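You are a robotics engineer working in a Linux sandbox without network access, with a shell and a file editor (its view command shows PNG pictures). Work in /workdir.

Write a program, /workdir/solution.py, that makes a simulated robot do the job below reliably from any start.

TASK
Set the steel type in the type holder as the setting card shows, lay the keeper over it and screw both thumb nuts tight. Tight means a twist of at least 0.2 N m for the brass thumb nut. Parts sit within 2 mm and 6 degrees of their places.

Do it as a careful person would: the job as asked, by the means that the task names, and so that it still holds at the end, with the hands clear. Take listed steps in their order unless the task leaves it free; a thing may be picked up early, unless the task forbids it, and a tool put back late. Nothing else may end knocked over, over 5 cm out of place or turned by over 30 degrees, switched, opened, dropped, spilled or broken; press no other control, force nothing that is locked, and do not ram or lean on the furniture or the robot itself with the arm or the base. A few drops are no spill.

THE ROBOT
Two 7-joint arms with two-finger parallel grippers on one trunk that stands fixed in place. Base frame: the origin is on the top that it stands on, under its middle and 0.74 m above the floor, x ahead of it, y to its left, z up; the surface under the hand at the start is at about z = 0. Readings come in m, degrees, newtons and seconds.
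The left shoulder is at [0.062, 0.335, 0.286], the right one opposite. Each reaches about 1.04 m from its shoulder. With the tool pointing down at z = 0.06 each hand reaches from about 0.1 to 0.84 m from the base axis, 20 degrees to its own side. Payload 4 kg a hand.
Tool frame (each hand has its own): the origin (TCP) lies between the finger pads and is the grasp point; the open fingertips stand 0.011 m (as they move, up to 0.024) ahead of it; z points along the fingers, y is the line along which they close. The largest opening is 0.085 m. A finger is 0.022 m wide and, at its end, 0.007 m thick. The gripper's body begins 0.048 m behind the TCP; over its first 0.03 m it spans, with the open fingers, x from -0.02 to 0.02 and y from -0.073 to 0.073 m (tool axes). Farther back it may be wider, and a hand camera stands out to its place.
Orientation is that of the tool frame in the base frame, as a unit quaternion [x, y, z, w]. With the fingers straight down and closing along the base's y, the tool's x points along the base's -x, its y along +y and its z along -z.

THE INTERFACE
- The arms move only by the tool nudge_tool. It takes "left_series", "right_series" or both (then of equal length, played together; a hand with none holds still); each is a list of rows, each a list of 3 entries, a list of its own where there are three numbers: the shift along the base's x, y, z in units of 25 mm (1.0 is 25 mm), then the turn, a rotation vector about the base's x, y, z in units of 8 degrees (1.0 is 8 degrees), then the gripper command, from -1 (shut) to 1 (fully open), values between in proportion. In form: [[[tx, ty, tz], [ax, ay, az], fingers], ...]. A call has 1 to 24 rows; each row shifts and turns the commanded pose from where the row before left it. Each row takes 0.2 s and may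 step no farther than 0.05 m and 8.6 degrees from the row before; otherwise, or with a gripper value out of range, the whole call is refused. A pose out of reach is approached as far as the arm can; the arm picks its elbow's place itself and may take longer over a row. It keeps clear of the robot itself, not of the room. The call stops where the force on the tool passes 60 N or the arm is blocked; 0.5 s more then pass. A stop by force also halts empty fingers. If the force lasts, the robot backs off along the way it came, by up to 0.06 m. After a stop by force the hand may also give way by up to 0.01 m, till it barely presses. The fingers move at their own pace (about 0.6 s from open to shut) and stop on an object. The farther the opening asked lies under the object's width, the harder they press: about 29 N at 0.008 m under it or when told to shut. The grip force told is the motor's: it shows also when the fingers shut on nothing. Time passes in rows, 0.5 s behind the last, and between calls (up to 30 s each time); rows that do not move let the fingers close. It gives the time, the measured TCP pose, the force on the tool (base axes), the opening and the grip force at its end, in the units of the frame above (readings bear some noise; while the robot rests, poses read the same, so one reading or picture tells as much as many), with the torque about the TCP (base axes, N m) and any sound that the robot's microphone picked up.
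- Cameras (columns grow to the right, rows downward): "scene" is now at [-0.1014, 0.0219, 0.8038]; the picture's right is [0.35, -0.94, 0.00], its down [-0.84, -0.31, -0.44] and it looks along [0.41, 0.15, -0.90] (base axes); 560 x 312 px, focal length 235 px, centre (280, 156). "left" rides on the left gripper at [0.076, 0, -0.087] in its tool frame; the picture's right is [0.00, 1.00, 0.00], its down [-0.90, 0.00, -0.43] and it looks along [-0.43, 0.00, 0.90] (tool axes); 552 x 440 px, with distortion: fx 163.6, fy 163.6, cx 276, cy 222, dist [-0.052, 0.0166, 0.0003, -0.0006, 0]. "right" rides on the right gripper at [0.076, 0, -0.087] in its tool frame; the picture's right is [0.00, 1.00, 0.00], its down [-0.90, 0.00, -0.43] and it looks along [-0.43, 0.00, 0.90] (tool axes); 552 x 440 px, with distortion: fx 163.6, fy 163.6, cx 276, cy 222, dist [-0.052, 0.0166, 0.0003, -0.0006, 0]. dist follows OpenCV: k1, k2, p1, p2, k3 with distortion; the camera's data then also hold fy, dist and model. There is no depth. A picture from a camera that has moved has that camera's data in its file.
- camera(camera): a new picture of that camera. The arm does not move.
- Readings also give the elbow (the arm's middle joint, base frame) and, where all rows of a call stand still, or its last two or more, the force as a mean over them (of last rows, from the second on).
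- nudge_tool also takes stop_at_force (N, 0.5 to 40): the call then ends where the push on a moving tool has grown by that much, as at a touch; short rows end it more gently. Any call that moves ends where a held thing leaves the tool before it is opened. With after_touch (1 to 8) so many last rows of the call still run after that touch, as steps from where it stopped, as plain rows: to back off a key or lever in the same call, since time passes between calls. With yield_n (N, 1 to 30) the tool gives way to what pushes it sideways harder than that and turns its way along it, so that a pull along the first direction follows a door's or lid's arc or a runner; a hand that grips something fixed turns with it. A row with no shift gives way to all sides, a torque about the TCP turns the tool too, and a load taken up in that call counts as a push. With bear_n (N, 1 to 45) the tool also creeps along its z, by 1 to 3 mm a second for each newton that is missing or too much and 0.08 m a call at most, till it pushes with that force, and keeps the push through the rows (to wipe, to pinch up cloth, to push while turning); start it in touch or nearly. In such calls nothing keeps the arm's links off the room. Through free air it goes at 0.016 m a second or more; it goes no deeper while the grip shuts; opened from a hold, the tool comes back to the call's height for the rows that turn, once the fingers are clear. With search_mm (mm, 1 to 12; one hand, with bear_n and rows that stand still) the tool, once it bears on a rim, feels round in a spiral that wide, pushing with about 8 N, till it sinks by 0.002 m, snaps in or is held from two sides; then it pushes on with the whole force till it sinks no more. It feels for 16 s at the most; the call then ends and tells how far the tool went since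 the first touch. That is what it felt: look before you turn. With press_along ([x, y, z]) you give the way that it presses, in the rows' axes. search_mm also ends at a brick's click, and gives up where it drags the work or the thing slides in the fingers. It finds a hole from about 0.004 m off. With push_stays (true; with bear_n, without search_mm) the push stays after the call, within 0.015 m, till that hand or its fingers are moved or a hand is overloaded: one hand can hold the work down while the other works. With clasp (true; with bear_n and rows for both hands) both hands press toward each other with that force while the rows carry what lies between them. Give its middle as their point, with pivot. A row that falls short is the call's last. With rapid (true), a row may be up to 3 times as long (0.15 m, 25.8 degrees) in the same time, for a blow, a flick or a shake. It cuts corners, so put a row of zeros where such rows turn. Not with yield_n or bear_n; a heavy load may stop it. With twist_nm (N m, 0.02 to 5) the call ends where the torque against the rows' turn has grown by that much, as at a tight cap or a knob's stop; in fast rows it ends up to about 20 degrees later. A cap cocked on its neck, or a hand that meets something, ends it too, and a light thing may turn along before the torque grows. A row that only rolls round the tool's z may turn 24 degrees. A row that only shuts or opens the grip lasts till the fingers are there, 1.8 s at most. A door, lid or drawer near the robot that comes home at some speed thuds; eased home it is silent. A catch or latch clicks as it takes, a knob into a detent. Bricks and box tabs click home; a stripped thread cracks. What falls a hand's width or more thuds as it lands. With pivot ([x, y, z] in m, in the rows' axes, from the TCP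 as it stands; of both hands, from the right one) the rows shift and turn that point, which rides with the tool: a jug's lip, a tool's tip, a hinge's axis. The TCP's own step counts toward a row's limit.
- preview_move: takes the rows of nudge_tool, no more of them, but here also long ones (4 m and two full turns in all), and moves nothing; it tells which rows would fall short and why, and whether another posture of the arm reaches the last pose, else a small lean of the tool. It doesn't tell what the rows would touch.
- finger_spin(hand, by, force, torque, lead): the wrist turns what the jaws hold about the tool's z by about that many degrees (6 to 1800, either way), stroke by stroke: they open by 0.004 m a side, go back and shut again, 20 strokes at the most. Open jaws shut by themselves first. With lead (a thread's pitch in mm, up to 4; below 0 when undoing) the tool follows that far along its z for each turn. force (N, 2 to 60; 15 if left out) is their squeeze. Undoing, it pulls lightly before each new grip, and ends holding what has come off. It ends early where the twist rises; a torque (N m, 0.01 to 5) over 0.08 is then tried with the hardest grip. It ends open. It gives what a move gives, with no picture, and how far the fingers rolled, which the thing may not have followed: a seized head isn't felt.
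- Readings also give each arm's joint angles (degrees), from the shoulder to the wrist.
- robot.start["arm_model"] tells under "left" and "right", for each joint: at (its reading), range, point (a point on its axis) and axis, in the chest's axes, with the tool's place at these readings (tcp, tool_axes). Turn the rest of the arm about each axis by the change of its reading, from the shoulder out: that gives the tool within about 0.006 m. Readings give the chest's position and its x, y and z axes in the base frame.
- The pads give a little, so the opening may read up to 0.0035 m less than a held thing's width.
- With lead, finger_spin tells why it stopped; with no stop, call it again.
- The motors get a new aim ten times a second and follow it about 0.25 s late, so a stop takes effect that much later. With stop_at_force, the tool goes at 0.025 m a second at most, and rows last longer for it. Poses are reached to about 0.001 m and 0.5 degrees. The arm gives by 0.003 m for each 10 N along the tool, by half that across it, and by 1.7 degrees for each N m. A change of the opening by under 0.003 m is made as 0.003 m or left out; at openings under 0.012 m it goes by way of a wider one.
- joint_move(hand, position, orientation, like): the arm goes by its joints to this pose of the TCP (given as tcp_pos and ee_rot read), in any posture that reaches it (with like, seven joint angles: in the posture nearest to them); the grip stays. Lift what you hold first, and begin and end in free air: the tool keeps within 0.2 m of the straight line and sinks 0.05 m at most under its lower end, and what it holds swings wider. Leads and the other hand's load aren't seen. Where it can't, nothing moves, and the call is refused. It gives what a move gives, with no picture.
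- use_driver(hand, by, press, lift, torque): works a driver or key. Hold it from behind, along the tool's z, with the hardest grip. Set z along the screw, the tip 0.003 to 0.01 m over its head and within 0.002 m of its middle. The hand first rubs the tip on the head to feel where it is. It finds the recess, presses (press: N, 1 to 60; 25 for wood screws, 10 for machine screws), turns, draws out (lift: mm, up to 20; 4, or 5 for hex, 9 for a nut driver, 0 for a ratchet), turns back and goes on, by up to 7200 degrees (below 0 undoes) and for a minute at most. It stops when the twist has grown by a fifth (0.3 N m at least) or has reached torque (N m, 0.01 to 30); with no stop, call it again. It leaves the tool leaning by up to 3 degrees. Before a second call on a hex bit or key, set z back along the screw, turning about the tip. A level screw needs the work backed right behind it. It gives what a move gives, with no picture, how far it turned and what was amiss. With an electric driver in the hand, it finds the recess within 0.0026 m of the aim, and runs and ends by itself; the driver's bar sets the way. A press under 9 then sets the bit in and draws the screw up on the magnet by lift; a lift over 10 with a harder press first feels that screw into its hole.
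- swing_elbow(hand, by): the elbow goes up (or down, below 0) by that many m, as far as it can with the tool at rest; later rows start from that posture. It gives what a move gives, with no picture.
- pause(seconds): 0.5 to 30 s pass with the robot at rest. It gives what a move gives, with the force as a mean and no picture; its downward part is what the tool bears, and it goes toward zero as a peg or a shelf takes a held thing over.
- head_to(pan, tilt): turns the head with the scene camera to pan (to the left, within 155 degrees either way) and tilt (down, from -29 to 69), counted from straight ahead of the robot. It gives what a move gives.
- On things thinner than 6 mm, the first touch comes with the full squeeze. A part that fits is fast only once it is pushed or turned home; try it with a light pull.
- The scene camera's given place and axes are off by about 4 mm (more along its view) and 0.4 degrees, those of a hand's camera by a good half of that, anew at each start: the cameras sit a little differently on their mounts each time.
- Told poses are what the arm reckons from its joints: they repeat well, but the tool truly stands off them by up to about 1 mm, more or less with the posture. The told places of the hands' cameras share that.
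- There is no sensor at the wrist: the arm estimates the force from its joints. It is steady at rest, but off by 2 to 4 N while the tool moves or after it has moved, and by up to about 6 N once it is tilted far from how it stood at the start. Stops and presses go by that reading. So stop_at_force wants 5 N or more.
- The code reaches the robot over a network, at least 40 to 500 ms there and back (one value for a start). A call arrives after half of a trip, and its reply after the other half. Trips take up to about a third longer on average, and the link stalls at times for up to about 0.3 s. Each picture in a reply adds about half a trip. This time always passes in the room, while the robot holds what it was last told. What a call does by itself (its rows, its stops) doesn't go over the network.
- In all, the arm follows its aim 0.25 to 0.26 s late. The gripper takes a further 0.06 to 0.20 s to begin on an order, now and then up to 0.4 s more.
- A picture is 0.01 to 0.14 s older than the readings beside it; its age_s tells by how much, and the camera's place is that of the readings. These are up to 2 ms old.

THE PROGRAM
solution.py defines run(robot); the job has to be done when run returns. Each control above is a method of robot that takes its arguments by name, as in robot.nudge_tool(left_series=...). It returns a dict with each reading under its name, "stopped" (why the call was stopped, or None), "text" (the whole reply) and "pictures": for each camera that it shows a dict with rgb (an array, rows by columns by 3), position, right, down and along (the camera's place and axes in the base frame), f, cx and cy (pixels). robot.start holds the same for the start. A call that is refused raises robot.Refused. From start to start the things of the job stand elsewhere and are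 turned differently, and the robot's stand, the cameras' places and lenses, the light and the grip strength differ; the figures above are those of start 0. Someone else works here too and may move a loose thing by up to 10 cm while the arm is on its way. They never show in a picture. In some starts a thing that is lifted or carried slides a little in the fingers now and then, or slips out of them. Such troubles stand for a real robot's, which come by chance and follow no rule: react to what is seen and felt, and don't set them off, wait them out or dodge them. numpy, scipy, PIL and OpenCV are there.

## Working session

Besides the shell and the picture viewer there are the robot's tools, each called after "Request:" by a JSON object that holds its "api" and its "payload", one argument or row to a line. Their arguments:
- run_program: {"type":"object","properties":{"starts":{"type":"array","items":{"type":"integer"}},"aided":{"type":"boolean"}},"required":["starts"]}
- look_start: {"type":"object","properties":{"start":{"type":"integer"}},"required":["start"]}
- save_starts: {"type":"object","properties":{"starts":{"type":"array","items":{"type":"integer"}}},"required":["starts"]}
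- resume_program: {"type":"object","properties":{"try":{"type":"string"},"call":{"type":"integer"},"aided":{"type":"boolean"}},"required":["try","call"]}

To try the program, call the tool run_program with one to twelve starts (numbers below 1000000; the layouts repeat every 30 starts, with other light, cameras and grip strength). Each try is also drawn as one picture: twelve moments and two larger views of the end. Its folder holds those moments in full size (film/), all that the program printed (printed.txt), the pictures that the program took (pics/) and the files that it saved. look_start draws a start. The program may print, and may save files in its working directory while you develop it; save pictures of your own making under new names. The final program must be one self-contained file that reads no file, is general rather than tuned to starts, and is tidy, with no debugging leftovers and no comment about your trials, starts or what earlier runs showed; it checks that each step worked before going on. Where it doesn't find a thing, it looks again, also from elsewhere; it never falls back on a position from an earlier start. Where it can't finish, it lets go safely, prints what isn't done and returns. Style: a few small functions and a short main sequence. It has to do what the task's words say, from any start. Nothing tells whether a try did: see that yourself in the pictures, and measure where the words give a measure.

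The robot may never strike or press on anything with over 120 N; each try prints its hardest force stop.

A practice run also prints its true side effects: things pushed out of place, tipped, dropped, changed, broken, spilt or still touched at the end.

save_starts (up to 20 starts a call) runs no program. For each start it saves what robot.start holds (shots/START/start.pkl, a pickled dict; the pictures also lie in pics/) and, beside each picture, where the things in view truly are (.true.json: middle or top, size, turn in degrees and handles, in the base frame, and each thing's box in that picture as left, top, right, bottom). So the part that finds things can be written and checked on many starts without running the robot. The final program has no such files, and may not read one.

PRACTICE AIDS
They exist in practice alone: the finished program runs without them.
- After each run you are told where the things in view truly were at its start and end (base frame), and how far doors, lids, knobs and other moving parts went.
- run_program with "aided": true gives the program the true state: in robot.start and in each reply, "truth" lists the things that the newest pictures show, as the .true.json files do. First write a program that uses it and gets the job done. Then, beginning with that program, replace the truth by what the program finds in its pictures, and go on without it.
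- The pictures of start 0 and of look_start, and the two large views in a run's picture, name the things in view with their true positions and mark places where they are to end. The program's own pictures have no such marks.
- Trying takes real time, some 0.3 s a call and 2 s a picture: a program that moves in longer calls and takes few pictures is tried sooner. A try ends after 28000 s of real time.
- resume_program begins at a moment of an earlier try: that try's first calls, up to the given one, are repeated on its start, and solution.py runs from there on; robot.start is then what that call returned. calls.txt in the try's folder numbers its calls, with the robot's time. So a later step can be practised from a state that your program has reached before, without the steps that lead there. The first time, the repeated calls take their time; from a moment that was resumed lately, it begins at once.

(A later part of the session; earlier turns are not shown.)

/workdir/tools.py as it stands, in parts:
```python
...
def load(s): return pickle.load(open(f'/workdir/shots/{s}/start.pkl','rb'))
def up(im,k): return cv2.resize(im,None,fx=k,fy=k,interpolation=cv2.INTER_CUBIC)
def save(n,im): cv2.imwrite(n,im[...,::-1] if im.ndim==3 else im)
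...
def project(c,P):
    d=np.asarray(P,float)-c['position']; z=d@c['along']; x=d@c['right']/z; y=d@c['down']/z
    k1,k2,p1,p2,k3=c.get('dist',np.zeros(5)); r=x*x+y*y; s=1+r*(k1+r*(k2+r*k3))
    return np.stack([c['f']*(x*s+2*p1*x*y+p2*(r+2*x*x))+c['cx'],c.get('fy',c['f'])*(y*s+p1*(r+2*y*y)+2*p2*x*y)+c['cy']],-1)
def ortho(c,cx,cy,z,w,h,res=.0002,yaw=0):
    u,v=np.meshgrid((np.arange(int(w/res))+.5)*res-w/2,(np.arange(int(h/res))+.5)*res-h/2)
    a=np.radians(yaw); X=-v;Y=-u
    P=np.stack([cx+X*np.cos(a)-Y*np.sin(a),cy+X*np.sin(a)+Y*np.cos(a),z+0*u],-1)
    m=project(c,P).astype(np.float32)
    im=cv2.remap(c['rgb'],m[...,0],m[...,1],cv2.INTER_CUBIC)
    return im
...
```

View /workdir/tmp/a.png

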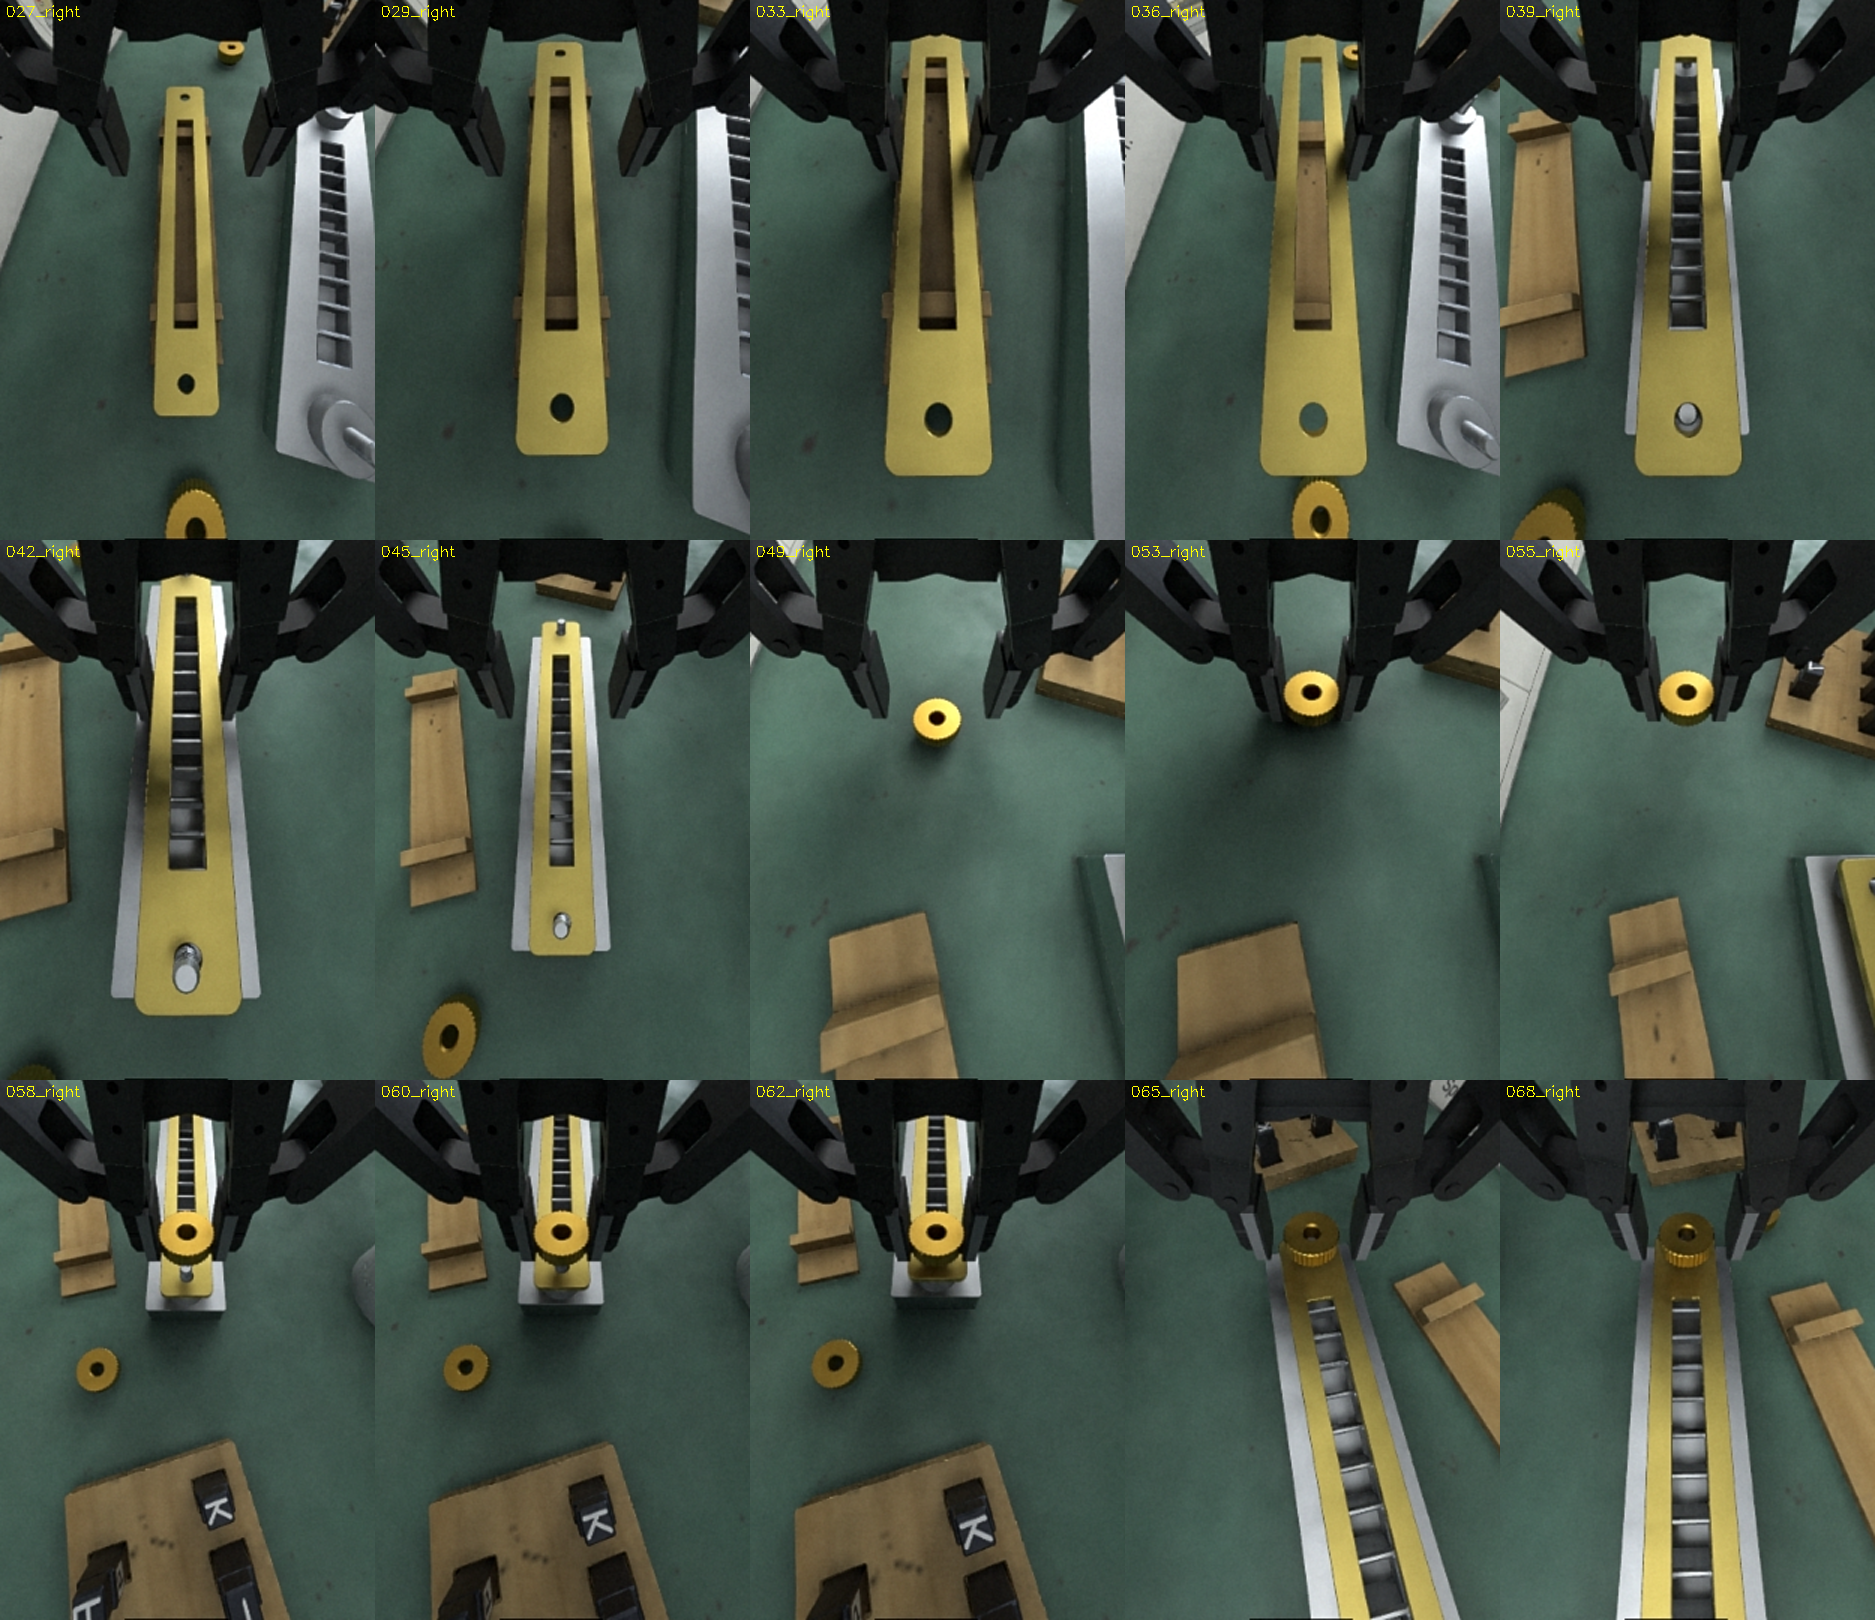

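```bash
cd /workdir; cat > t5.py <<'E'
from tools import *
L=pickle.load(open('layouts.pkl','rb')); L[1]['holder']=(.245,-.17)
cols=dict(mat=(0,200,0),holder=(150,150,255),wood=(200,120,40),keeper=(255,255,0),nut=(255,0,0),card=(255,255,255))
im=np.zeros((700,1400,3),np.uint8);mats=[]
for s in range(30):
    d=load(s);l=L[s]
    for h in('left','right'):
        c=d['pictures'][h];lg=np.log(cv2.GaussianBlur(c['rgb'].astype(np.float32),(0,0),.7)+4)
        f=np.dstack([lg[...,0]-lg[...,1],lg[...,2]-lg[...,1],lg[...,1]])
        o=ortho(dict(c,rgb=f),.25,l['holder'][1],0,.8,.35,.004).reshape(-1,3);o=o[o[:,2]>3]
        if len(o)<4000: continue
        m=np.median(o,0);mats.append(m)
        def at(x,y,z):
            u=project(c,[x,y,z])
            if 2<u[0]<549 and 2<u[1]<240: return f[int(round(u[1])),int(round(u[0]))]-m
        def loc(p,u,v): a=np.radians(p[2]);return p[0]+u*np.cos(a)-v*np.sin(a),p[1]+u*np.sin(a)+v*np.cos(a)
        P=dict(mat=[],holder=[at(l['holder'][0]+v,l['holder'][1]+u,.022) for u in(-.06,0,.06) for v in(-.019,.019)],wood=[at(*loc(l[b],u,0),.015) for b in 'AB' for u in(-.05,0,.05)],
          keeper=[at(*loc(l['keeper'],u,0),.023) for u in(-.092,.092)],nut=[at(n[0]+a,n[1]+b,.016) for n in l['nuts'] for a,b in((.008,0),(0,.008),(-.008,0),(0,-.008))],card=[at(*loc(k[1:],u,-.09),.01) for k in l['cards'] for u in(-.15,0,.15)])
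        P['mat']=list(o[::200]-m)
        for k,v in P.items():
            for q in v:
                if q is not None:
                    cv2.circle(im,(int(200+q[0]*400),int(200-q[1]*300)),1,cols[k],-1);cv2.circle(im,(int(900+q[0]*400),int(400-q[2]*250)),1,cols[k],-1)
for i in range(-15,15):
    im[::5,np.clip(200+i*40,0,699)]=90;im[::5,np.clip(900+i*40,700,1399)]=90;im[np.clip(200+i*60,0,699),:700:5]=90;im[np.clip(400+i*50,0,699),700::5]=90
im[200,:700]=120;im[:,200]=120;im[400,700:]=120;im[:,900]=120
save('tmp/a.png',im);mats=np.array(mats);print(mats.mean(0),mats.std(0),mats.min(0),mats.max(0))
E
python3 t5.py
```

```text
[-0.22029972 -0.13453783  4.6133304 ] [0.04245726 0.0414063  0.12024293] [-0.3096769  -0.21290869  4.2973213 ] [-0.12667218 -0.00823727  4.9594717 ]
```

View /workdir/tmp/a.png

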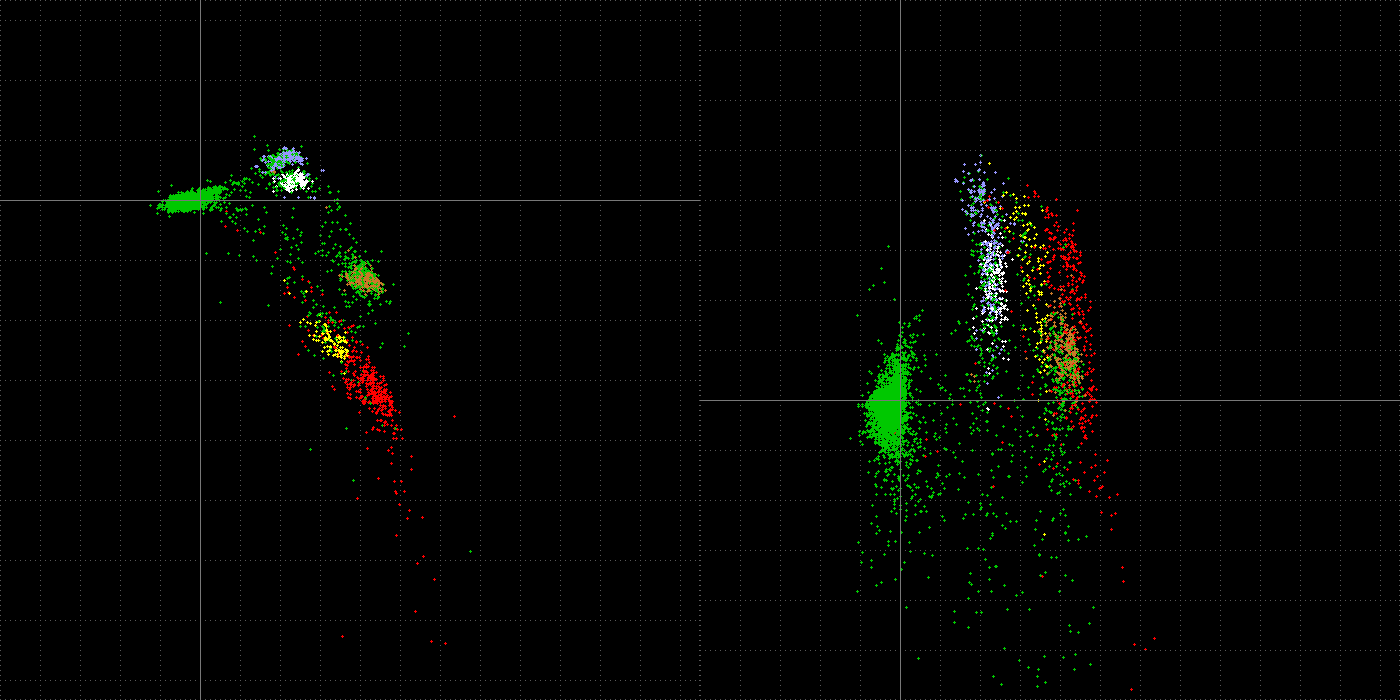

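```bash
cd /workdir; mkdir -p src; cat > src/motion.py <<'E'
import cv2
import numpy as np
from scipy.ndimage import gaussian_filter1d
from scipy.optimize import least_squares, linear_sum_assignment
from scipy.spatial import cKDTree
from scipy.spatial.transform import Rotation


class Trouble(Exception):
    """A step did not work."""


# ---------------------------------------------------------------- arms
# A hand pose is (x, y, z, yaw, lean): metres and degrees. A positive lean
# tips the fingers toward the side on which the hand camera rides.

UP = np.array([0.0, 0.0, 1.0])
WRIST = 0.3095                    # from the TCP back to the wrist joint
UPPER_ARM, FOREARM = 0.4208, 0.3143
REACH = (0.250, 0.722)            # usable distances from shoulder to wrist
FULL_OPENING = 0.085
COLUMNS = np.array([[0.06, 0.33, 0.054], [0.06, -0.33, 0.054], [-0.015, 0.0, 0.042]])
HAND_BALLS = np.array(            # x, y, z and radius in the tool frame
    [[0, 0, 0, .022], [0, .038, -.05, .024], [0, -.038, -.05, .024], [.072, 0, -.1, .03]]
    + [[0, 0, -back, .045] for back in (.1, .15, .2, .25, .31)])
CLUTTER_TOP = 0.056               # nothing on the bench but the boards is higher


def wrap(angle):
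    return (angle + 180.0) % 360.0 - 180.0


def unit(v):
    return v / np.linalg.norm(v, axis=-1, keepdims=True)


def spin(yaw):
    return Rotation.from_euler("z", yaw, degrees=True).as_matrix()


def tool_axes(pose):
    angles = np.asarray(pose, float)[..., 3:5] + [0.0, 180.0]
    return Rotation.from_euler("ZY", angles, degrees=True).as_matrix()


def raised(pose, by):
    return np.asarray(pose, float) + [0, 0, by, 0, 0]


def tip_ahead(opening):
    """How far the fingertips stand ahead of the TCP."""
    return 0.024 - 0.013 * ((opening + 0.012) / 0.097) ** 2


class Arm:
    def __init__(self, robot, side):
        self.robot, self.side = robot, side
        self.sign = 1 if side == "left" else -1
        self.shoulder = np.array([0.06, 0.33 * self.sign, 0.2857])
        self.reply = robot.start
        self.opening = FULL_OPENING
        self.boards = None
        self.lens_shift = np.zeros(3)
        self.resync()

    def read(self, name):
        return np.array(self.reply[f"{self.side}_{name}"], float)

    def resync(self):
        """Take the measured pose as the commanded one."""
        self.aim = self.read("tcp_pos"), Rotation.from_quat(self.read("ee_rot")).as_matrix()

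    @property
    def pose(self):
        place, axes = self.aim
        yaw = np.arctan2(-axes[0, 1], axes[1, 1])
        return np.r_[place, np.degrees([yaw, np.arctan2(axes[2, 0], -axes[2, 2])])]

    # -- reach

    def to_polar(self, pose):
        """Bearing and distance of the wrist, height, the camera's turn from outward, lean."""
        out = pose[:2] - WRIST * tool_axes(pose)[:2, 2] - self.shoulder[:2]
        bearing = np.degrees(np.arctan2(out[1], out[0]))
        return np.array([bearing, np.hypot(*out), pose[2], wrap(pose[3] + 180 - bearing), pose[4]])

    def from_polar(self, polar):
        bearing, radius, z, turn, lean = np.moveaxis(np.asarray(polar, float), -1, 0)
        pose = np.stack([radius * np.cos(np.radians(bearing)), radius * np.sin(np.radians(bearing)),
                         z, turn + bearing - 180, lean], -1)
        pose[..., :2] += self.shoulder[:2] + WRIST * tool_axes(pose)[..., :2, 2]
        return pose

    def wrist_joints(self, poses):
        """Bend and roll of the wrist in degrees, with the elbow straight up."""
        axes = tool_axes(poses)
        span = poses[:, :3] - WRIST * axes[:, :, 2] - self.shoulder
        length = np.linalg.norm(span, axis=1, keepdims=True)
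        along = (UPPER_ARM ** 2 - FOREARM ** 2 + length ** 2) / (2 * length)
        rise = unit(UP - unit(span) * unit(span)[:, 2:])
        elbow = unit(span) * along + rise * np.sqrt(np.maximum(UPPER_ARM ** 2 - along ** 2, 0))
        fore = np.einsum("ni,nij->nj", unit(span - elbow), axes)
        return np.degrees([np.arccos(np.clip(fore[:, 2], -1, 1)), np.arctan2(fore[:, 1], fore[:, 0])])

    def margin(self, poses):
        """The least room, in metres, to the arm's limits and to obstacles over these poses."""
        poses = np.atleast_2d(poses)
        balls = poses[:, None, :3] + np.einsum("nij,bj->nbi", tool_axes(poses), HAND_BALLS[:, :3])
        radius = HAND_BALLS[:, 3]
        span = balls[:, -1] - self.shoulder
        length = np.linalg.norm(span, axis=1)
        bend, roll = self.wrist_joints(poses)
        forearm = self.shoulder[:2] + np.linspace(0.3, 1, 8)[:, None, None] * span[:, :2]
        room = [length - REACH[0], REACH[1] - length, (bend - 6) / 1000, (112 - bend) / 1000,
                (158 - abs(roll)) / 1000, balls[:, 1:, 2] - radius[1:] - CLUTTER_TOP + 0.015,
                np.linalg.norm(balls[:, :, None, :2] - COLUMNS[:, :2], axis=-1)
                - COLUMNS[:, 2] - radius[:, None],
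                np.linalg.norm(forearm - COLUMNS[2, :2], axis=-1) - 0.085]
        if self.boards is not None:
            room.append(self.boards.query(balls, distance_upper_bound=0.15)[0] - radius - 0.012)
        return min(np.min(r) for r in room)

    def route(self, start, goal):
        """Poses from start to goal that swing round the shoulder and keep clear, or None."""
        a, b = self.to_polar(start), self.to_polar(goal)
        if abs(a[3]) > 120 and np.array_equal(start, self.pose):
            roll = self.read("joint angles")[6] * -self.sign
            a[3] += 360 * np.round((roll - a[3]) / 360)
        floor = min(0.0, self.margin(start) - 0.002)
        chance = np.random.default_rng(0)
        for attempt in range(150):
            stops = [a, b]
            if attempt:
                size = min(1.0, attempt / 40)
                shift = chance.normal(size=5) * [12, 0.05, 0.08, 25, 8] * size
                shift[2] = abs(shift[2])
                stops[1:1] = [a + (b - a) * part + shift for part in np.sort(chance.random(2))]
            polar = np.vstack([np.linspace(p, q, 2 + int(np.max(abs(q - p) / [4, .03, .03, 7, 5])))[1:]
                               for p, q in zip(stops, stops[1:])])
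            poses = self.from_polar(polar)
            if self.margin(poses) >= floor:
                return poses
        return None

    # -- moves

    def rows(self, poses, step, turn=8.0):
        rows, (place, axes) = [], self.aim
        grip = float(np.clip(2 * self.opening / FULL_OPENING - 1, -1, 1))
        for pose in np.atleast_2d(poses):
            shift = pose[:3] - place
            twist = Rotation.from_matrix(tool_axes(pose) @ axes.T).as_rotvec(degrees=True)
            n = 1 + int(max(np.linalg.norm(shift) / step, np.linalg.norm(twist) / turn) - 1e-6)
            rows += [[(shift / n / 0.025).tolist(), (twist / n / 8).tolist(), grip]] * n
            place, axes = pose[:3], tool_axes(pose)
        return rows

    def in_reach(self, poses):
        """Ask the robot whether it can follow these poses from where it is."""
        poses = np.atleast_2d(poses)
        poses = poses[np.unique(np.linspace(0, len(poses) - 1, 24).round().astype(int))]
        try:
            reply = self.robot.preview_move(**{f"{self.side}_series": self.rows(poses, 10.0, 360.0)})
        except self.robot.Refused:
            return True
        return "fall short" not in reply["text"]

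    def play(self, rows, **options):
        """Run rows; returns False if the robot stopped early."""
        for first in range(0, len(rows), 24):
            batch = rows[first:first + 24]
            self.reply = self.robot.nudge_tool(**{f"{self.side}_series": batch}, **options)
            place, axes = self.aim
            track = [place]
            for shift, twist, _ in batch:
                track.append(track[-1] + np.multiply(shift, 0.025))
                axes = Rotation.from_rotvec(np.multiply(twist, 8), degrees=True).as_matrix() @ axes
            self.aim = track[-1], axes
            miss = self.read("tcp_pos") - track[-1]
            if self.reply["stopped"] or np.linalg.norm(miss) > 0.006:
                way = track[-1] - track[0]
                straight = all(row == batch[0] for row in batch) and way.any() and not any(
                    abs(t) > 0.01 for t in batch[0][1])
                if straight and "stop_at_force" in options:
                    self.aim = track[-1] + unit(way) * (miss @ unit(way)), axes
                else:
                    self.resync()
                return False
        return True

    def go(self, poses, step=0.045):
        if not self.play(self.rows(poses, step)):
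            raise Trouble(f"the {self.side} arm was stopped: {self.reply['stopped']}")

    def feel(self, pose, step=0.002, force=6.0):
        """Move gently; returns False if something was touched on the way."""
        return self.play(self.rows(pose, step), stop_at_force=force)

    def set_opening(self, opening):
        self.opening = opening
        self.play(self.rows(self.pose, 1.0))
        return float(self.read("width"))

    def rise_to(self, z, step=0.02):
        if self.pose[2] < z - 0.001:
            self.go(raised(self.pose, z - self.pose[2]), step)

    def travel(self, goal):
        way = self.route(self.pose, goal)
        if way is None:
            raise Trouble(f"no clear way for the {self.side} hand")
        self.go(way)

    def elbow_up(self):
        if abs(self.read("joint angles")[2]) > 25:
            self.reply = self.robot.swing_elbow(hand=self.side, by=0.3)

    def park_pose(self):
        return self.from_polar([100.0 * self.sign, 0.32, 0.33, 0.0, 0.0])

    def ready_pose(self):
        return self.from_polar([-50.0 * self.sign, 0.33, 0.22, 0.0, 0.0])

    def picture(self):
        return self.robot.camera(camera=self.side)
E
cat > src/truth1.py <<'E'
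import pickle, time
np.set_printoptions(precision=4, suppress=True, linewidth=200)
T0 = time.time()
def log(arm, tag):
    r = arm.reply
    print(f"[{r['clock']:.0f}s {time.time()-T0:.0f}] {tag} {arm.side[0]} {arm.pose} err {np.round((arm.read('tcp_pos')-arm.aim[0])*1000,1)} F {arm.read('ft_force')} w {arm.read('width')} q {np.round(arm.read('joint angles')).astype(int)} {(r['stopped'] or '')[:60]}")
SHOTS = []
def shot(arm, tag, **info):
    r = arm.picture()
    SHOTS.append(dict(tag=tag, side=arm.side, pic=r['pictures'][arm.side], tcp=arm.read('tcp_pos'), rot=arm.read('ee_rot'), width=float(arm.read('width')), q=arm.read('joint angles'), truth=r.get('truth'), **info))
    return r.get('truth', [])
def near(truth, p, key):
    c = [t for t in truth if key in t['name']]
    if not c: return None
    t = min(c, key=lambda t: np.linalg.norm(np.array(t['centre']) - p))
    return t['name'], np.round((np.array(t['centre']) - p) * 1000, 1), t['yaw'], t['tilt']

def type_grip(top, yaw, turn, lean):
    depth, opening = (0.017, 0.017) if turn % 180 == 0 else (0.008, 0.012)
    pose = np.r_[top, yaw + turn, lean]
    axes = tool_axes(pose)
    side = -np.sign(lean)
    flat = spin(yaw + turn)[:, 0] * -1
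    corner = top - depth * UP + flat * side * 0.007 if lean else top - depth * UP
    pose[:3] = corner - axes[:, 2] * tip_ahead(opening) - axes[:, 0] * side * 0.011
    return pose

def options(arms, top, yaw, seat, seat_yaw):
    out = []
    for arm in arms:
        for turn in (0, 90, 180, 270):
            for lean in range(-36, 37, 4):
                a, b = type_grip(top, yaw, turn, lean), type_grip(seat, seat_yaw, turn, lean)
                ps = np.array([a, raised(a, .055), b, raised(b, .05)])
                m = arm.margin(ps)
                if m > 0:
                    roll = abs(arm.wrist_joints(ps)[1]).max()
                    out.append((abs(lean) + 18 * (turn % 180 > 0) + 400 * max(0, .012 - m) + .15 * max(0, roll - 100), arm, turn, lean, m))
    return sorted(out, key=lambda o: o[0])

def board_points(cards):
    pts = []
    for _, x, y, yaw in cards:
        u, t = np.meshgrid(np.arange(-.21, .211, .01), np.arange(0, .266, .01))
        pts.append(np.stack([u, t * .505 - .0965, t], -1).reshape(-1, 3) @ spin(yaw).T + [x, y, 0])
    return cKDTree(np.vstack(pts))

def run(robot):
    try: main(robot)
    finally: pickle.dump(SHOTS, open('shots.pkl', 'wb'))

def main(robot):
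    L = min(LAYOUTS.values(), key=lambda l: np.abs(np.array(l['start']) - np.r_[robot.start['left_tcp_pos'], robot.start['right_tcp_pos']]).sum())
    arms = [Arm(robot, s) for s in ('left', 'right')]
    for arm in arms:
        arm.rise_to(.34, .04); arm.boards = board_points(L['cards']); log(arm, 'up'); print(arm.to_polar(arm.pose), arm.wrist_joints(arm.pose[None]).T)
    for arm in arms:
        arm.travel(arm.park_pose()); log(arm, 'park'); arm.elbow_up(); log(arm, 'elbow'); shot(arm, 'park')
    for arm in arms:
        arm.travel(np.array([.33, .13 * arm.sign, .33, 0, 0])); log(arm, 'survey'); shot(arm, 'survey')
        for yaw in (0, 20, -20, 40, -40):
            c = [c for c in L['cards'] if 'card' in c[0]][0]
            centre = spin(c[3]) @ [0, -.04, .11] + [c[1], c[2], 0]
            pose = np.r_[0, 0, 0, c[3] + 90 + yaw, -30]
            pose[4] = -30
            ax = tool_axes(pose)
            pose[:3] = centre - .28 * (spin(pose[3]) @ [.707, 0, -.707]) - ax @ [.076, 0, -.087]
            if arm.margin(pose) > 0 and arm.route(arm.pose, pose) is not None:
                arm.travel(pose); log(arm, 'card'); shot(arm, 'card'); break
        arm.travel(arm.park_pose())
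    hx, hy = L['holder']
    TY = {}
    for b, names in (('A', {'2': (-32, 30), 'P': (32, 30), '7a': (-48, -30), '-': (16, -30), 'K': (48, -30)}), ('B', {'7b': (-32, 30), '4': (32, 30), '3': (-16, -30), '5': (16, -30), 'L': (48, -30)})):
        x, y, yaw = L[b]
        for n, (u, v) in names.items(): TY[n] = (spin(yaw) @ [u / 1000, v / 1000, .044] + [x, y, 0], yaw)
    line = ['K', '7a', '3', '5', '2', '-', '7b', '4', 'L', 'P']
    jobs = []
    for i, n in enumerate(line):
        seat = np.array([hx, hy + .072 - .016 * i, .046])
        o = options(arms, *TY[n], seat, -90)
        print(n, [(round(c), a.side[0], t, l, round(m * 1000)) for c, a, t, l, m in o[:4]])
        jobs.append((o[0][1].side, n, seat, o))
    jobs.sort(key=lambda j: j[0])
    busy = None
    for _, n, seat, opts in jobs:
        top, yaw = TY[n]
        for cost, arm, turn, lean, m in opts[:8]:
            if arm is not busy:
                if busy: busy.rise_to(.1); busy.travel(busy.park_pose())
                busy = arm; arm.opening = FULL_OPENING; arm.travel(arm.ready_pose()); arm.elbow_up(); log(arm, 'ready'); shot(arm, 'ready')
            a, b = type_grip(top, yaw, turn, lean), type_grip(seat, -90, turn, lean)
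            arm.opening = .032 if turn % 180 == 0 else .021
            w1, w2 = arm.route(arm.pose, raised(a, .055)), arm.route(raised(a, .055), raised(b, .05))
            if w1 is None or w2 is None: print('  no route', n, turn, lean); continue
            if arm.in_reach(np.vstack([w1[::3], [raised(a, .055), a, raised(a, .055)], w2[::3], [raised(b, .05), b]])): break
            print('  preview says no', n, arm.side, turn, lean, m)
        print('==', n, arm.side, turn, lean)
        info = dict(name=n, turn=turn, lean=lean, top=top, yaw=yaw, seat=seat)
        arm.go(w1); arm.go(raised(a, .03), .0125); shot(arm, 'look', **info)
        arm.feel(a, .005); log(arm, 'down')
        w = arm.set_opening(0); off = top - arm.read('tcp_pos') - .019 * UP
        arm.rise_to(a[2] + .055); t = shot(arm, 'lifted', **info); print('   w', w, 'lifted', near(t, arm.read('tcp_pos') + off, ' type'))
        arm.go(w2); t = shot(arm, 'above', **info); off2 = spin(-90 - yaw) @ off; print('   above', near(t, arm.read('tcp_pos') + off2, ' type'), arm.read('width'))
        b[:3] = seat - .019 * UP - off2
        arm.go(raised(b, .017), .011); shot(arm, 'hover', **info)
        ok = arm.feel(raised(b, .0085)); log(arm, f'in {ok}')
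        arm.set_opening(.027 if turn % 180 == 0 else .021); arm.rise_to(b[2] + .05)
        t = shot(arm, 'placed', **info); print('   placed', near(t, seat - .019 * UP, ' type'))
        arm.elbow_up()
    busy.opening = FULL_OPENING; busy.travel(np.array([hx + .06, hy - .1 * busy.sign * np.sign(hy) * 0, .12, 0, 0]) if False else busy.ready_pose()); shot(busy, 'end')
E
python3 - <<'E'
import pickle,numpy as np
from tools import *
L=pickle.load(open('layouts.pkl','rb')); L[1]['holder']=(.245,-.17)
for s,l in L.items():
    d=load(s); l['start']=list(d['left_tcp_pos'])+list(d['right_tcp_pos'])
    for k in('A','B','keeper'): l[k]=[round(float(v),4) for v in l[k]]
    print(s,l['cards'],end=' ') if len(l['cards'])<2 else None
pickle.dump(L,open('layouts.pkl','wb'))
E
```

```text
2 [('setting card', 0.523, 0.308, -90.0)] 4 [] 5 [] 6 [('setting card', 0.518, 0.302, -93.0)] 8 [('setting card', 0.511, 0.346, -95.0)] 9 [('type holder leaflet', 0.512, -0.198, -87.0)] 12 [('setting card', 0.592, 0.328, -89.0)] 14 [('setting card', 0.578, 0.329, -86.0)] 18 [('setting card', 0.527, 0.345, -90.0)] 19 [] 20 [] 21 [('type holder leaflet', 0.527, -0.159, -95.0)] 23 [('setting card', 0.514, 0.327, -96.0)] 24 [('setting card', 0.494, 0.256, -100.0)] 25 [('setting card', 0.561, 0.383, -92.0)] 26 [('setting card', 0.496, 0.373, -75.0)] 27 [('setting card', 0.525, 0.295, -95.0)] 28 [('setting card', 0.601, 0.319, -80.0)] 29 [('type holder leaflet', 0.555, -0.07, -91.0)] 
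```

```bash
cd /workdir && ls -la . src tmp runs | head -120 && cat src/motion.py
```

```text
.:
total 80
drwxr-xr-x  8 agent agent 4096 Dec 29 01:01 .
drwxr-xr-x 22 root  root  4096 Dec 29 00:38 ..
-rw-r--r--  1 agent agent  963 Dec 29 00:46 kin.py
-rw-r--r--  1 agent agent 9081 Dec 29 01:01 layouts.pkl
-rw-r--r--  1 agent agent 1609 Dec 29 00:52 lib0.py
drwxr-xr-x  2 agent agent 4096 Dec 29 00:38 pics
drwxr-xr-x  7 agent agent 4096 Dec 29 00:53 runs
drwxr-xr-x 32 agent agent 4096 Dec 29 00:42 shots
-rw-r--r--  1 agent agent 3068 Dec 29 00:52 solution.py
drwxr-xr-x  2 agent agent 4096 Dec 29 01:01 src
drwxr-xr-x  3 agent agent 4096 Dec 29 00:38 start0
-rw-r--r--  1 agent agent  698 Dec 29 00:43 t1.py
-rw-r--r--  1 agent agent 1677 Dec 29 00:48 t2.py
-rw-r--r--  1 agent agent 2037 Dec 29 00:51 t3.py
-rw-r--r--  1 agent agent  697 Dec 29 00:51 t4.py
-rw-r--r--  1 agent agent 1941 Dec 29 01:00 t5.py
drwxr-xr-x  2 agent agent 4096 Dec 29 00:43 tmp
-rw-r--r--  1 agent agent 1953 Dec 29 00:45 tools.py

runs:
total 28
drwxr-xr-x 7 agent agent 4096 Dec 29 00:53 .
drwxr-xr-x 8 agent agent 4096 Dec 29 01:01 ..
drwxr-xr-x 3 agent agent 4096 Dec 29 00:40 002_start1
drwxr-xr-x 4 agent agent 4096 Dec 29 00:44 004_start0
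drwxr-xr-x 4 agent agent 4096 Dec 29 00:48 005_start0
drwxr-xr-x 4 agent agent 4096 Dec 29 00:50 006_start2
drwxr-xr-x 4 agent agent 4096 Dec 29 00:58 007_start0

src:
total 28
drwxr-xr-x 2 agent agent 4096 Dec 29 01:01 .
drwxr-xr-x 8 agent agent 4096 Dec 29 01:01 ..
-rw-r--r-- 1 agent agent 9691 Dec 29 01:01 motion.py
-rw-r--r-- 1 agent agent 6450 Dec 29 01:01 truth1.py

tmp:
total 22124
drwxr-xr-x 2 agent agent    4096 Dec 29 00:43 .
drwxr-xr-x 8 agent agent    4096 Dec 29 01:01 ..
-rw-r--r-- 1 agent agent   68654 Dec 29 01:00 a.png
-rw-r--r-- 1 agent agent 2242377 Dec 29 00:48 b.png
-rw-r--r-- 1 agent agent 1849321 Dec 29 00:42 c.png
-rw-r--r-- 1 agent agent 3703105 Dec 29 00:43 m0.png
-rw-r--r-- 1 agent agent 3660958 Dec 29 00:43 m1.png
-rw-r--r-- 1 agent agent 3699793 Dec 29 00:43 m2.png
-rw-r--r-- 1 agent agent 3878046 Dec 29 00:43 m3.png
-rw-r--r-- 1 agent agent 3529901 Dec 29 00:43 m4.png
import cv2
import numpy as np
from scipy.ndimage import gaussian_filter1d
from scipy.optimize import least_squares, linear_sum_assignment
from scipy.spatial import cKDTree
from scipy.spatial.transform import Rotation


class Trouble(Exception):
    """A step did not work."""


# ---------------------------------------------------------------- arms
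# A hand pose is (x, y, z, yaw, lean): metres and degrees. A positive lean
# tips the fingers toward the side on which the hand camera rides.

UP = np.array([0.0, 0.0, 1.0])
WRIST = 0.3095                    # from the TCP back to the wrist joint
UPPER_ARM, FOREARM = 0.4208, 0.3143
REACH = (0.250, 0.722)            # usable distances from shoulder to wrist
FULL_OPENING = 0.085
COLUMNS = np.array([[0.06, 0.33, 0.054], [0.06, -0.33, 0.054], [-0.015, 0.0, 0.042]])
HAND_BALLS = np.array(            # x, y, z and radius in the tool frame
    [[0, 0, 0, .022], [0, .038, -.05, .024], [0, -.038, -.05, .024], [.072, 0, -.1, .03]]
    + [[0, 0, -back, .045] for back in (.1, .15, .2, .25, .31)])
CLUTTER_TOP = 0.056               # nothing on the bench but the boards is higher


def wrap(angle):
    return (angle + 180.0) % 360.0 - 180.0


def unit(v):
    return v / np.linalg.norm(v, axis=-1, keepdims=True)


def spin(yaw):
    return Rotation.from_euler("z", yaw, degrees=True).as_matrix()


def tool_axes(pose):
    angles = np.asarray(pose, float)[..., 3:5] + [0.0, 180.0]
    return Rotation.from_euler("ZY", angles, degrees=True).as_matrix()


def raised(pose, by):
    return np.asarray(pose, float) + [0, 0, by, 0, 0]


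def tip_ahead(opening):
    """How far the fingertips stand ahead of the TCP."""
    return 0.024 - 0.013 * ((opening + 0.012) / 0.097) ** 2


class Arm:
    def __init__(self, robot, side):
        self.robot, self.side = robot, side
        self.sign = 1 if side == "left" else -1
        self.shoulder = np.array([0.06, 0.33 * self.sign, 0.2857])
        self.reply = robot.start
        self.opening = FULL_OPENING
        self.boards = None
        self.lens_shift = np.zeros(3)
        self.resync()

    def read(self, name):
        return np.array(self.reply[f"{self.side}_{name}"], float)

    def resync(self):
        """Take the measured pose as the commanded one."""
        self.aim = self.read("tcp_pos"), Rotation.from_quat(self.read("ee_rot")).as_matrix()

    @property
    def pose(self):
        place, axes = self.aim
        yaw = np.arctan2(-axes[0, 1], axes[1, 1])
        return np.r_[place, np.degrees([yaw, np.arctan2(axes[2, 0], -axes[2, 2])])]

    # -- reach

    def to_polar(self, pose):
        """Bearing and distance of the wrist, height, the camera's turn from outward, lean."""
        out = pose[:2] - WRIST * tool_axes(pose)[:2, 2] - self.shoulder[:2]
        bearing = np.degrees(np.arctan2(out[1], out[0]))
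        return np.array([bearing, np.hypot(*out), pose[2], wrap(pose[3] + 180 - bearing), pose[4]])

    def from_polar(self, polar):
        bearing, radius, z, turn, lean = np.moveaxis(np.asarray(polar, float), -1, 0)
        pose = np.stack([radius * np.cos(np.radians(bearing)), radius * np.sin(np.radians(bearing)),
                         z, turn + bearing - 180, lean], -1)
        pose[..., :2] += self.shoulder[:2] + WRIST * tool_axes(pose)[..., :2, 2]
        return pose

    def wrist_joints(self, poses):
        """Bend and roll of the wrist in degrees, with the elbow straight up."""
        axes = tool_axes(poses)
        span = poses[:, :3] - WRIST * axes[:, :, 2] - self.shoulder
        length = np.linalg.norm(span, axis=1, keepdims=True)
        along = (UPPER_ARM ** 2 - FOREARM ** 2 + length ** 2) / (2 * length)
        rise = unit(UP - unit(span) * unit(span)[:, 2:])
        elbow = unit(span) * along + rise * np.sqrt(np.maximum(UPPER_ARM ** 2 - along ** 2, 0))
        fore = np.einsum("ni,nij->nj", unit(span - elbow), axes)
        return np.degrees([np.arccos(np.clip(fore[:, 2], -1, 1)), np.arctan2(fore[:, 1], fore[:, 0])])

    def margin(self, poses):
        """The least room, in metres, to the arm's limits and to obstacles over these poses."""
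        poses = np.atleast_2d(poses)
        balls = poses[:, None, :3] + np.einsum("nij,bj->nbi", tool_axes(poses), HAND_BALLS[:, :3])
        radius = HAND_BALLS[:, 3]
        span = balls[:, -1] - self.shoulder
        length = np.linalg.norm(span, axis=1)
        bend, roll = self.wrist_joints(poses)
        forearm = self.shoulder[:2] + np.linspace(0.3, 1, 8)[:, None, None] * span[:, :2]
        room = [length - REACH[0], REACH[1] - length, (bend - 6) / 1000, (112 - bend) / 1000,
                (158 - abs(roll)) / 1000, balls[:, 1:, 2] - radius[1:] - CLUTTER_TOP + 0.015,
                np.linalg.norm(balls[:, :, None, :2] - COLUMNS[:, :2], axis=-1)
                - COLUMNS[:, 2] - radius[:, None],
                np.linalg.norm(forearm - COLUMNS[2, :2], axis=-1) - 0.085]
        if self.boards is not None:
            room.append(self.boards.query(balls, distance_upper_bound=0.15)[0] - radius - 0.012)
        return min(np.min(r) for r in room)

    def route(self, start, goal):
        """Poses from start to goal that swing round the shoulder and keep clear, or None."""
        a, b = self.to_polar(start), self.to_polar(goal)
        if abs(a[3]) > 120 and np.array_equal(start, self.pose):
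            roll = self.read("joint angles")[6] * -self.sign
            a[3] += 360 * np.round((roll - a[3]) / 360)
        floor = min(0.0, self.margin(start) - 0.002)
        chance = np.random.default_rng(0)
        for attempt in range(150):
            stops = [a, b]
            if attempt:
                size = min(1.0, attempt / 40)
                shift = chance.normal(size=5) * [12, 0.05, 0.08, 25, 8] * size
                shift[2] = abs(shift[2])
                stops[1:1] = [a + (b - a) * part + shift for part in np.sort(chance.random(2))]
            polar = np.vstack([np.linspace(p, q, 2 + int(np.max(abs(q - p) / [4, .03, .03, 7, 5])))[1:]
                               for p, q in zip(stops, stops[1:])])
            poses = self.from_polar(polar)
            if self.margin(poses) >= floor:
                return poses
        return None

    # -- moves

    def rows(self, poses, step, turn=8.0):
        rows, (place, axes) = [], self.aim
        grip = float(np.clip(2 * self.opening / FULL_OPENING - 1, -1, 1))
        for pose in np.atleast_2d(poses):
            shift = pose[:3] - place
            twist = Rotation.from_matrix(tool_axes(pose) @ axes.T).as_rotvec(degrees=True)
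            n = 1 + int(max(np.linalg.norm(shift) / step, np.linalg.norm(twist) / turn) - 1e-6)
            rows += [[(shift / n / 0.025).tolist(), (twist / n / 8).tolist(), grip]] * n
            place, axes = pose[:3], tool_axes(pose)
        return rows

    def in_reach(self, poses):
        """Ask the robot whether it can follow these poses from where it is."""
        poses = np.atleast_2d(poses)
        poses = poses[np.unique(np.linspace(0, len(poses) - 1, 24).round().astype(int))]
        try:
            reply = self.robot.preview_move(**{f"{self.side}_series": self.rows(poses, 10.0, 360.0)})
        except self.robot.Refused:
            return True
        return "fall short" not in reply["text"]

    def play(self, rows, **options):
        """Run rows; returns False if the robot stopped early."""
        for first in range(0, len(rows), 24):
            batch = rows[first:first + 24]
            self.reply = self.robot.nudge_tool(**{f"{self.side}_series": batch}, **options)
            place, axes = self.aim
            track = [place]
            for shift, twist, _ in batch:
                track.append(track[-1] + np.multiply(shift, 0.025))
                axes = Rotation.from_rotvec(np.multiply(twist, 8), degrees=True).as_matrix() @ axes
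            self.aim = track[-1], axes
            miss = self.read("tcp_pos") - track[-1]
            if self.reply["stopped"] or np.linalg.norm(miss) > 0.006:
                way = track[-1] - track[0]
                straight = all(row == batch[0] for row in batch) and way.any() and not any(
                    abs(t) > 0.01 for t in batch[0][1])
                if straight and "stop_at_force" in options:
                    self.aim = track[-1] + unit(way) * (miss @ unit(way)), axes
                else:
                    self.resync()
                return False
        return True

    def go(self, poses, step=0.045):
        if not self.play(self.rows(poses, step)):
            raise Trouble(f"the {self.side} arm was stopped: {self.reply['stopped']}")

    def feel(self, pose, step=0.002, force=6.0):
        """Move gently; returns False if something was touched on the way."""
        return self.play(self.rows(pose, step), stop_at_force=force)

    def set_opening(self, opening):
        self.opening = opening
        self.play(self.rows(self.pose, 1.0))
        return float(self.read("width"))

    def rise_to(self, z, step=0.02):
        if self.pose[2] < z - 0.001:
            self.go(raised(self.pose, z - self.pose[2]), step)

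    def travel(self, goal):
        way = self.route(self.pose, goal)
        if way is None:
            raise Trouble(f"no clear way for the {self.side} hand")
        self.go(way)

    def elbow_up(self):
        if abs(self.read("joint angles")[2]) > 25:
            self.reply = self.robot.swing_elbow(hand=self.side, by=0.3)

    def park_pose(self):
        return self.from_polar([100.0 * self.sign, 0.32, 0.33, 0.0, 0.0])

    def ready_pose(self):
        return self.from_polar([-50.0 * self.sign, 0.33, 0.22, 0.0, 0.0])

    def picture(self):
        return self.robot.camera(camera=self.side)
```

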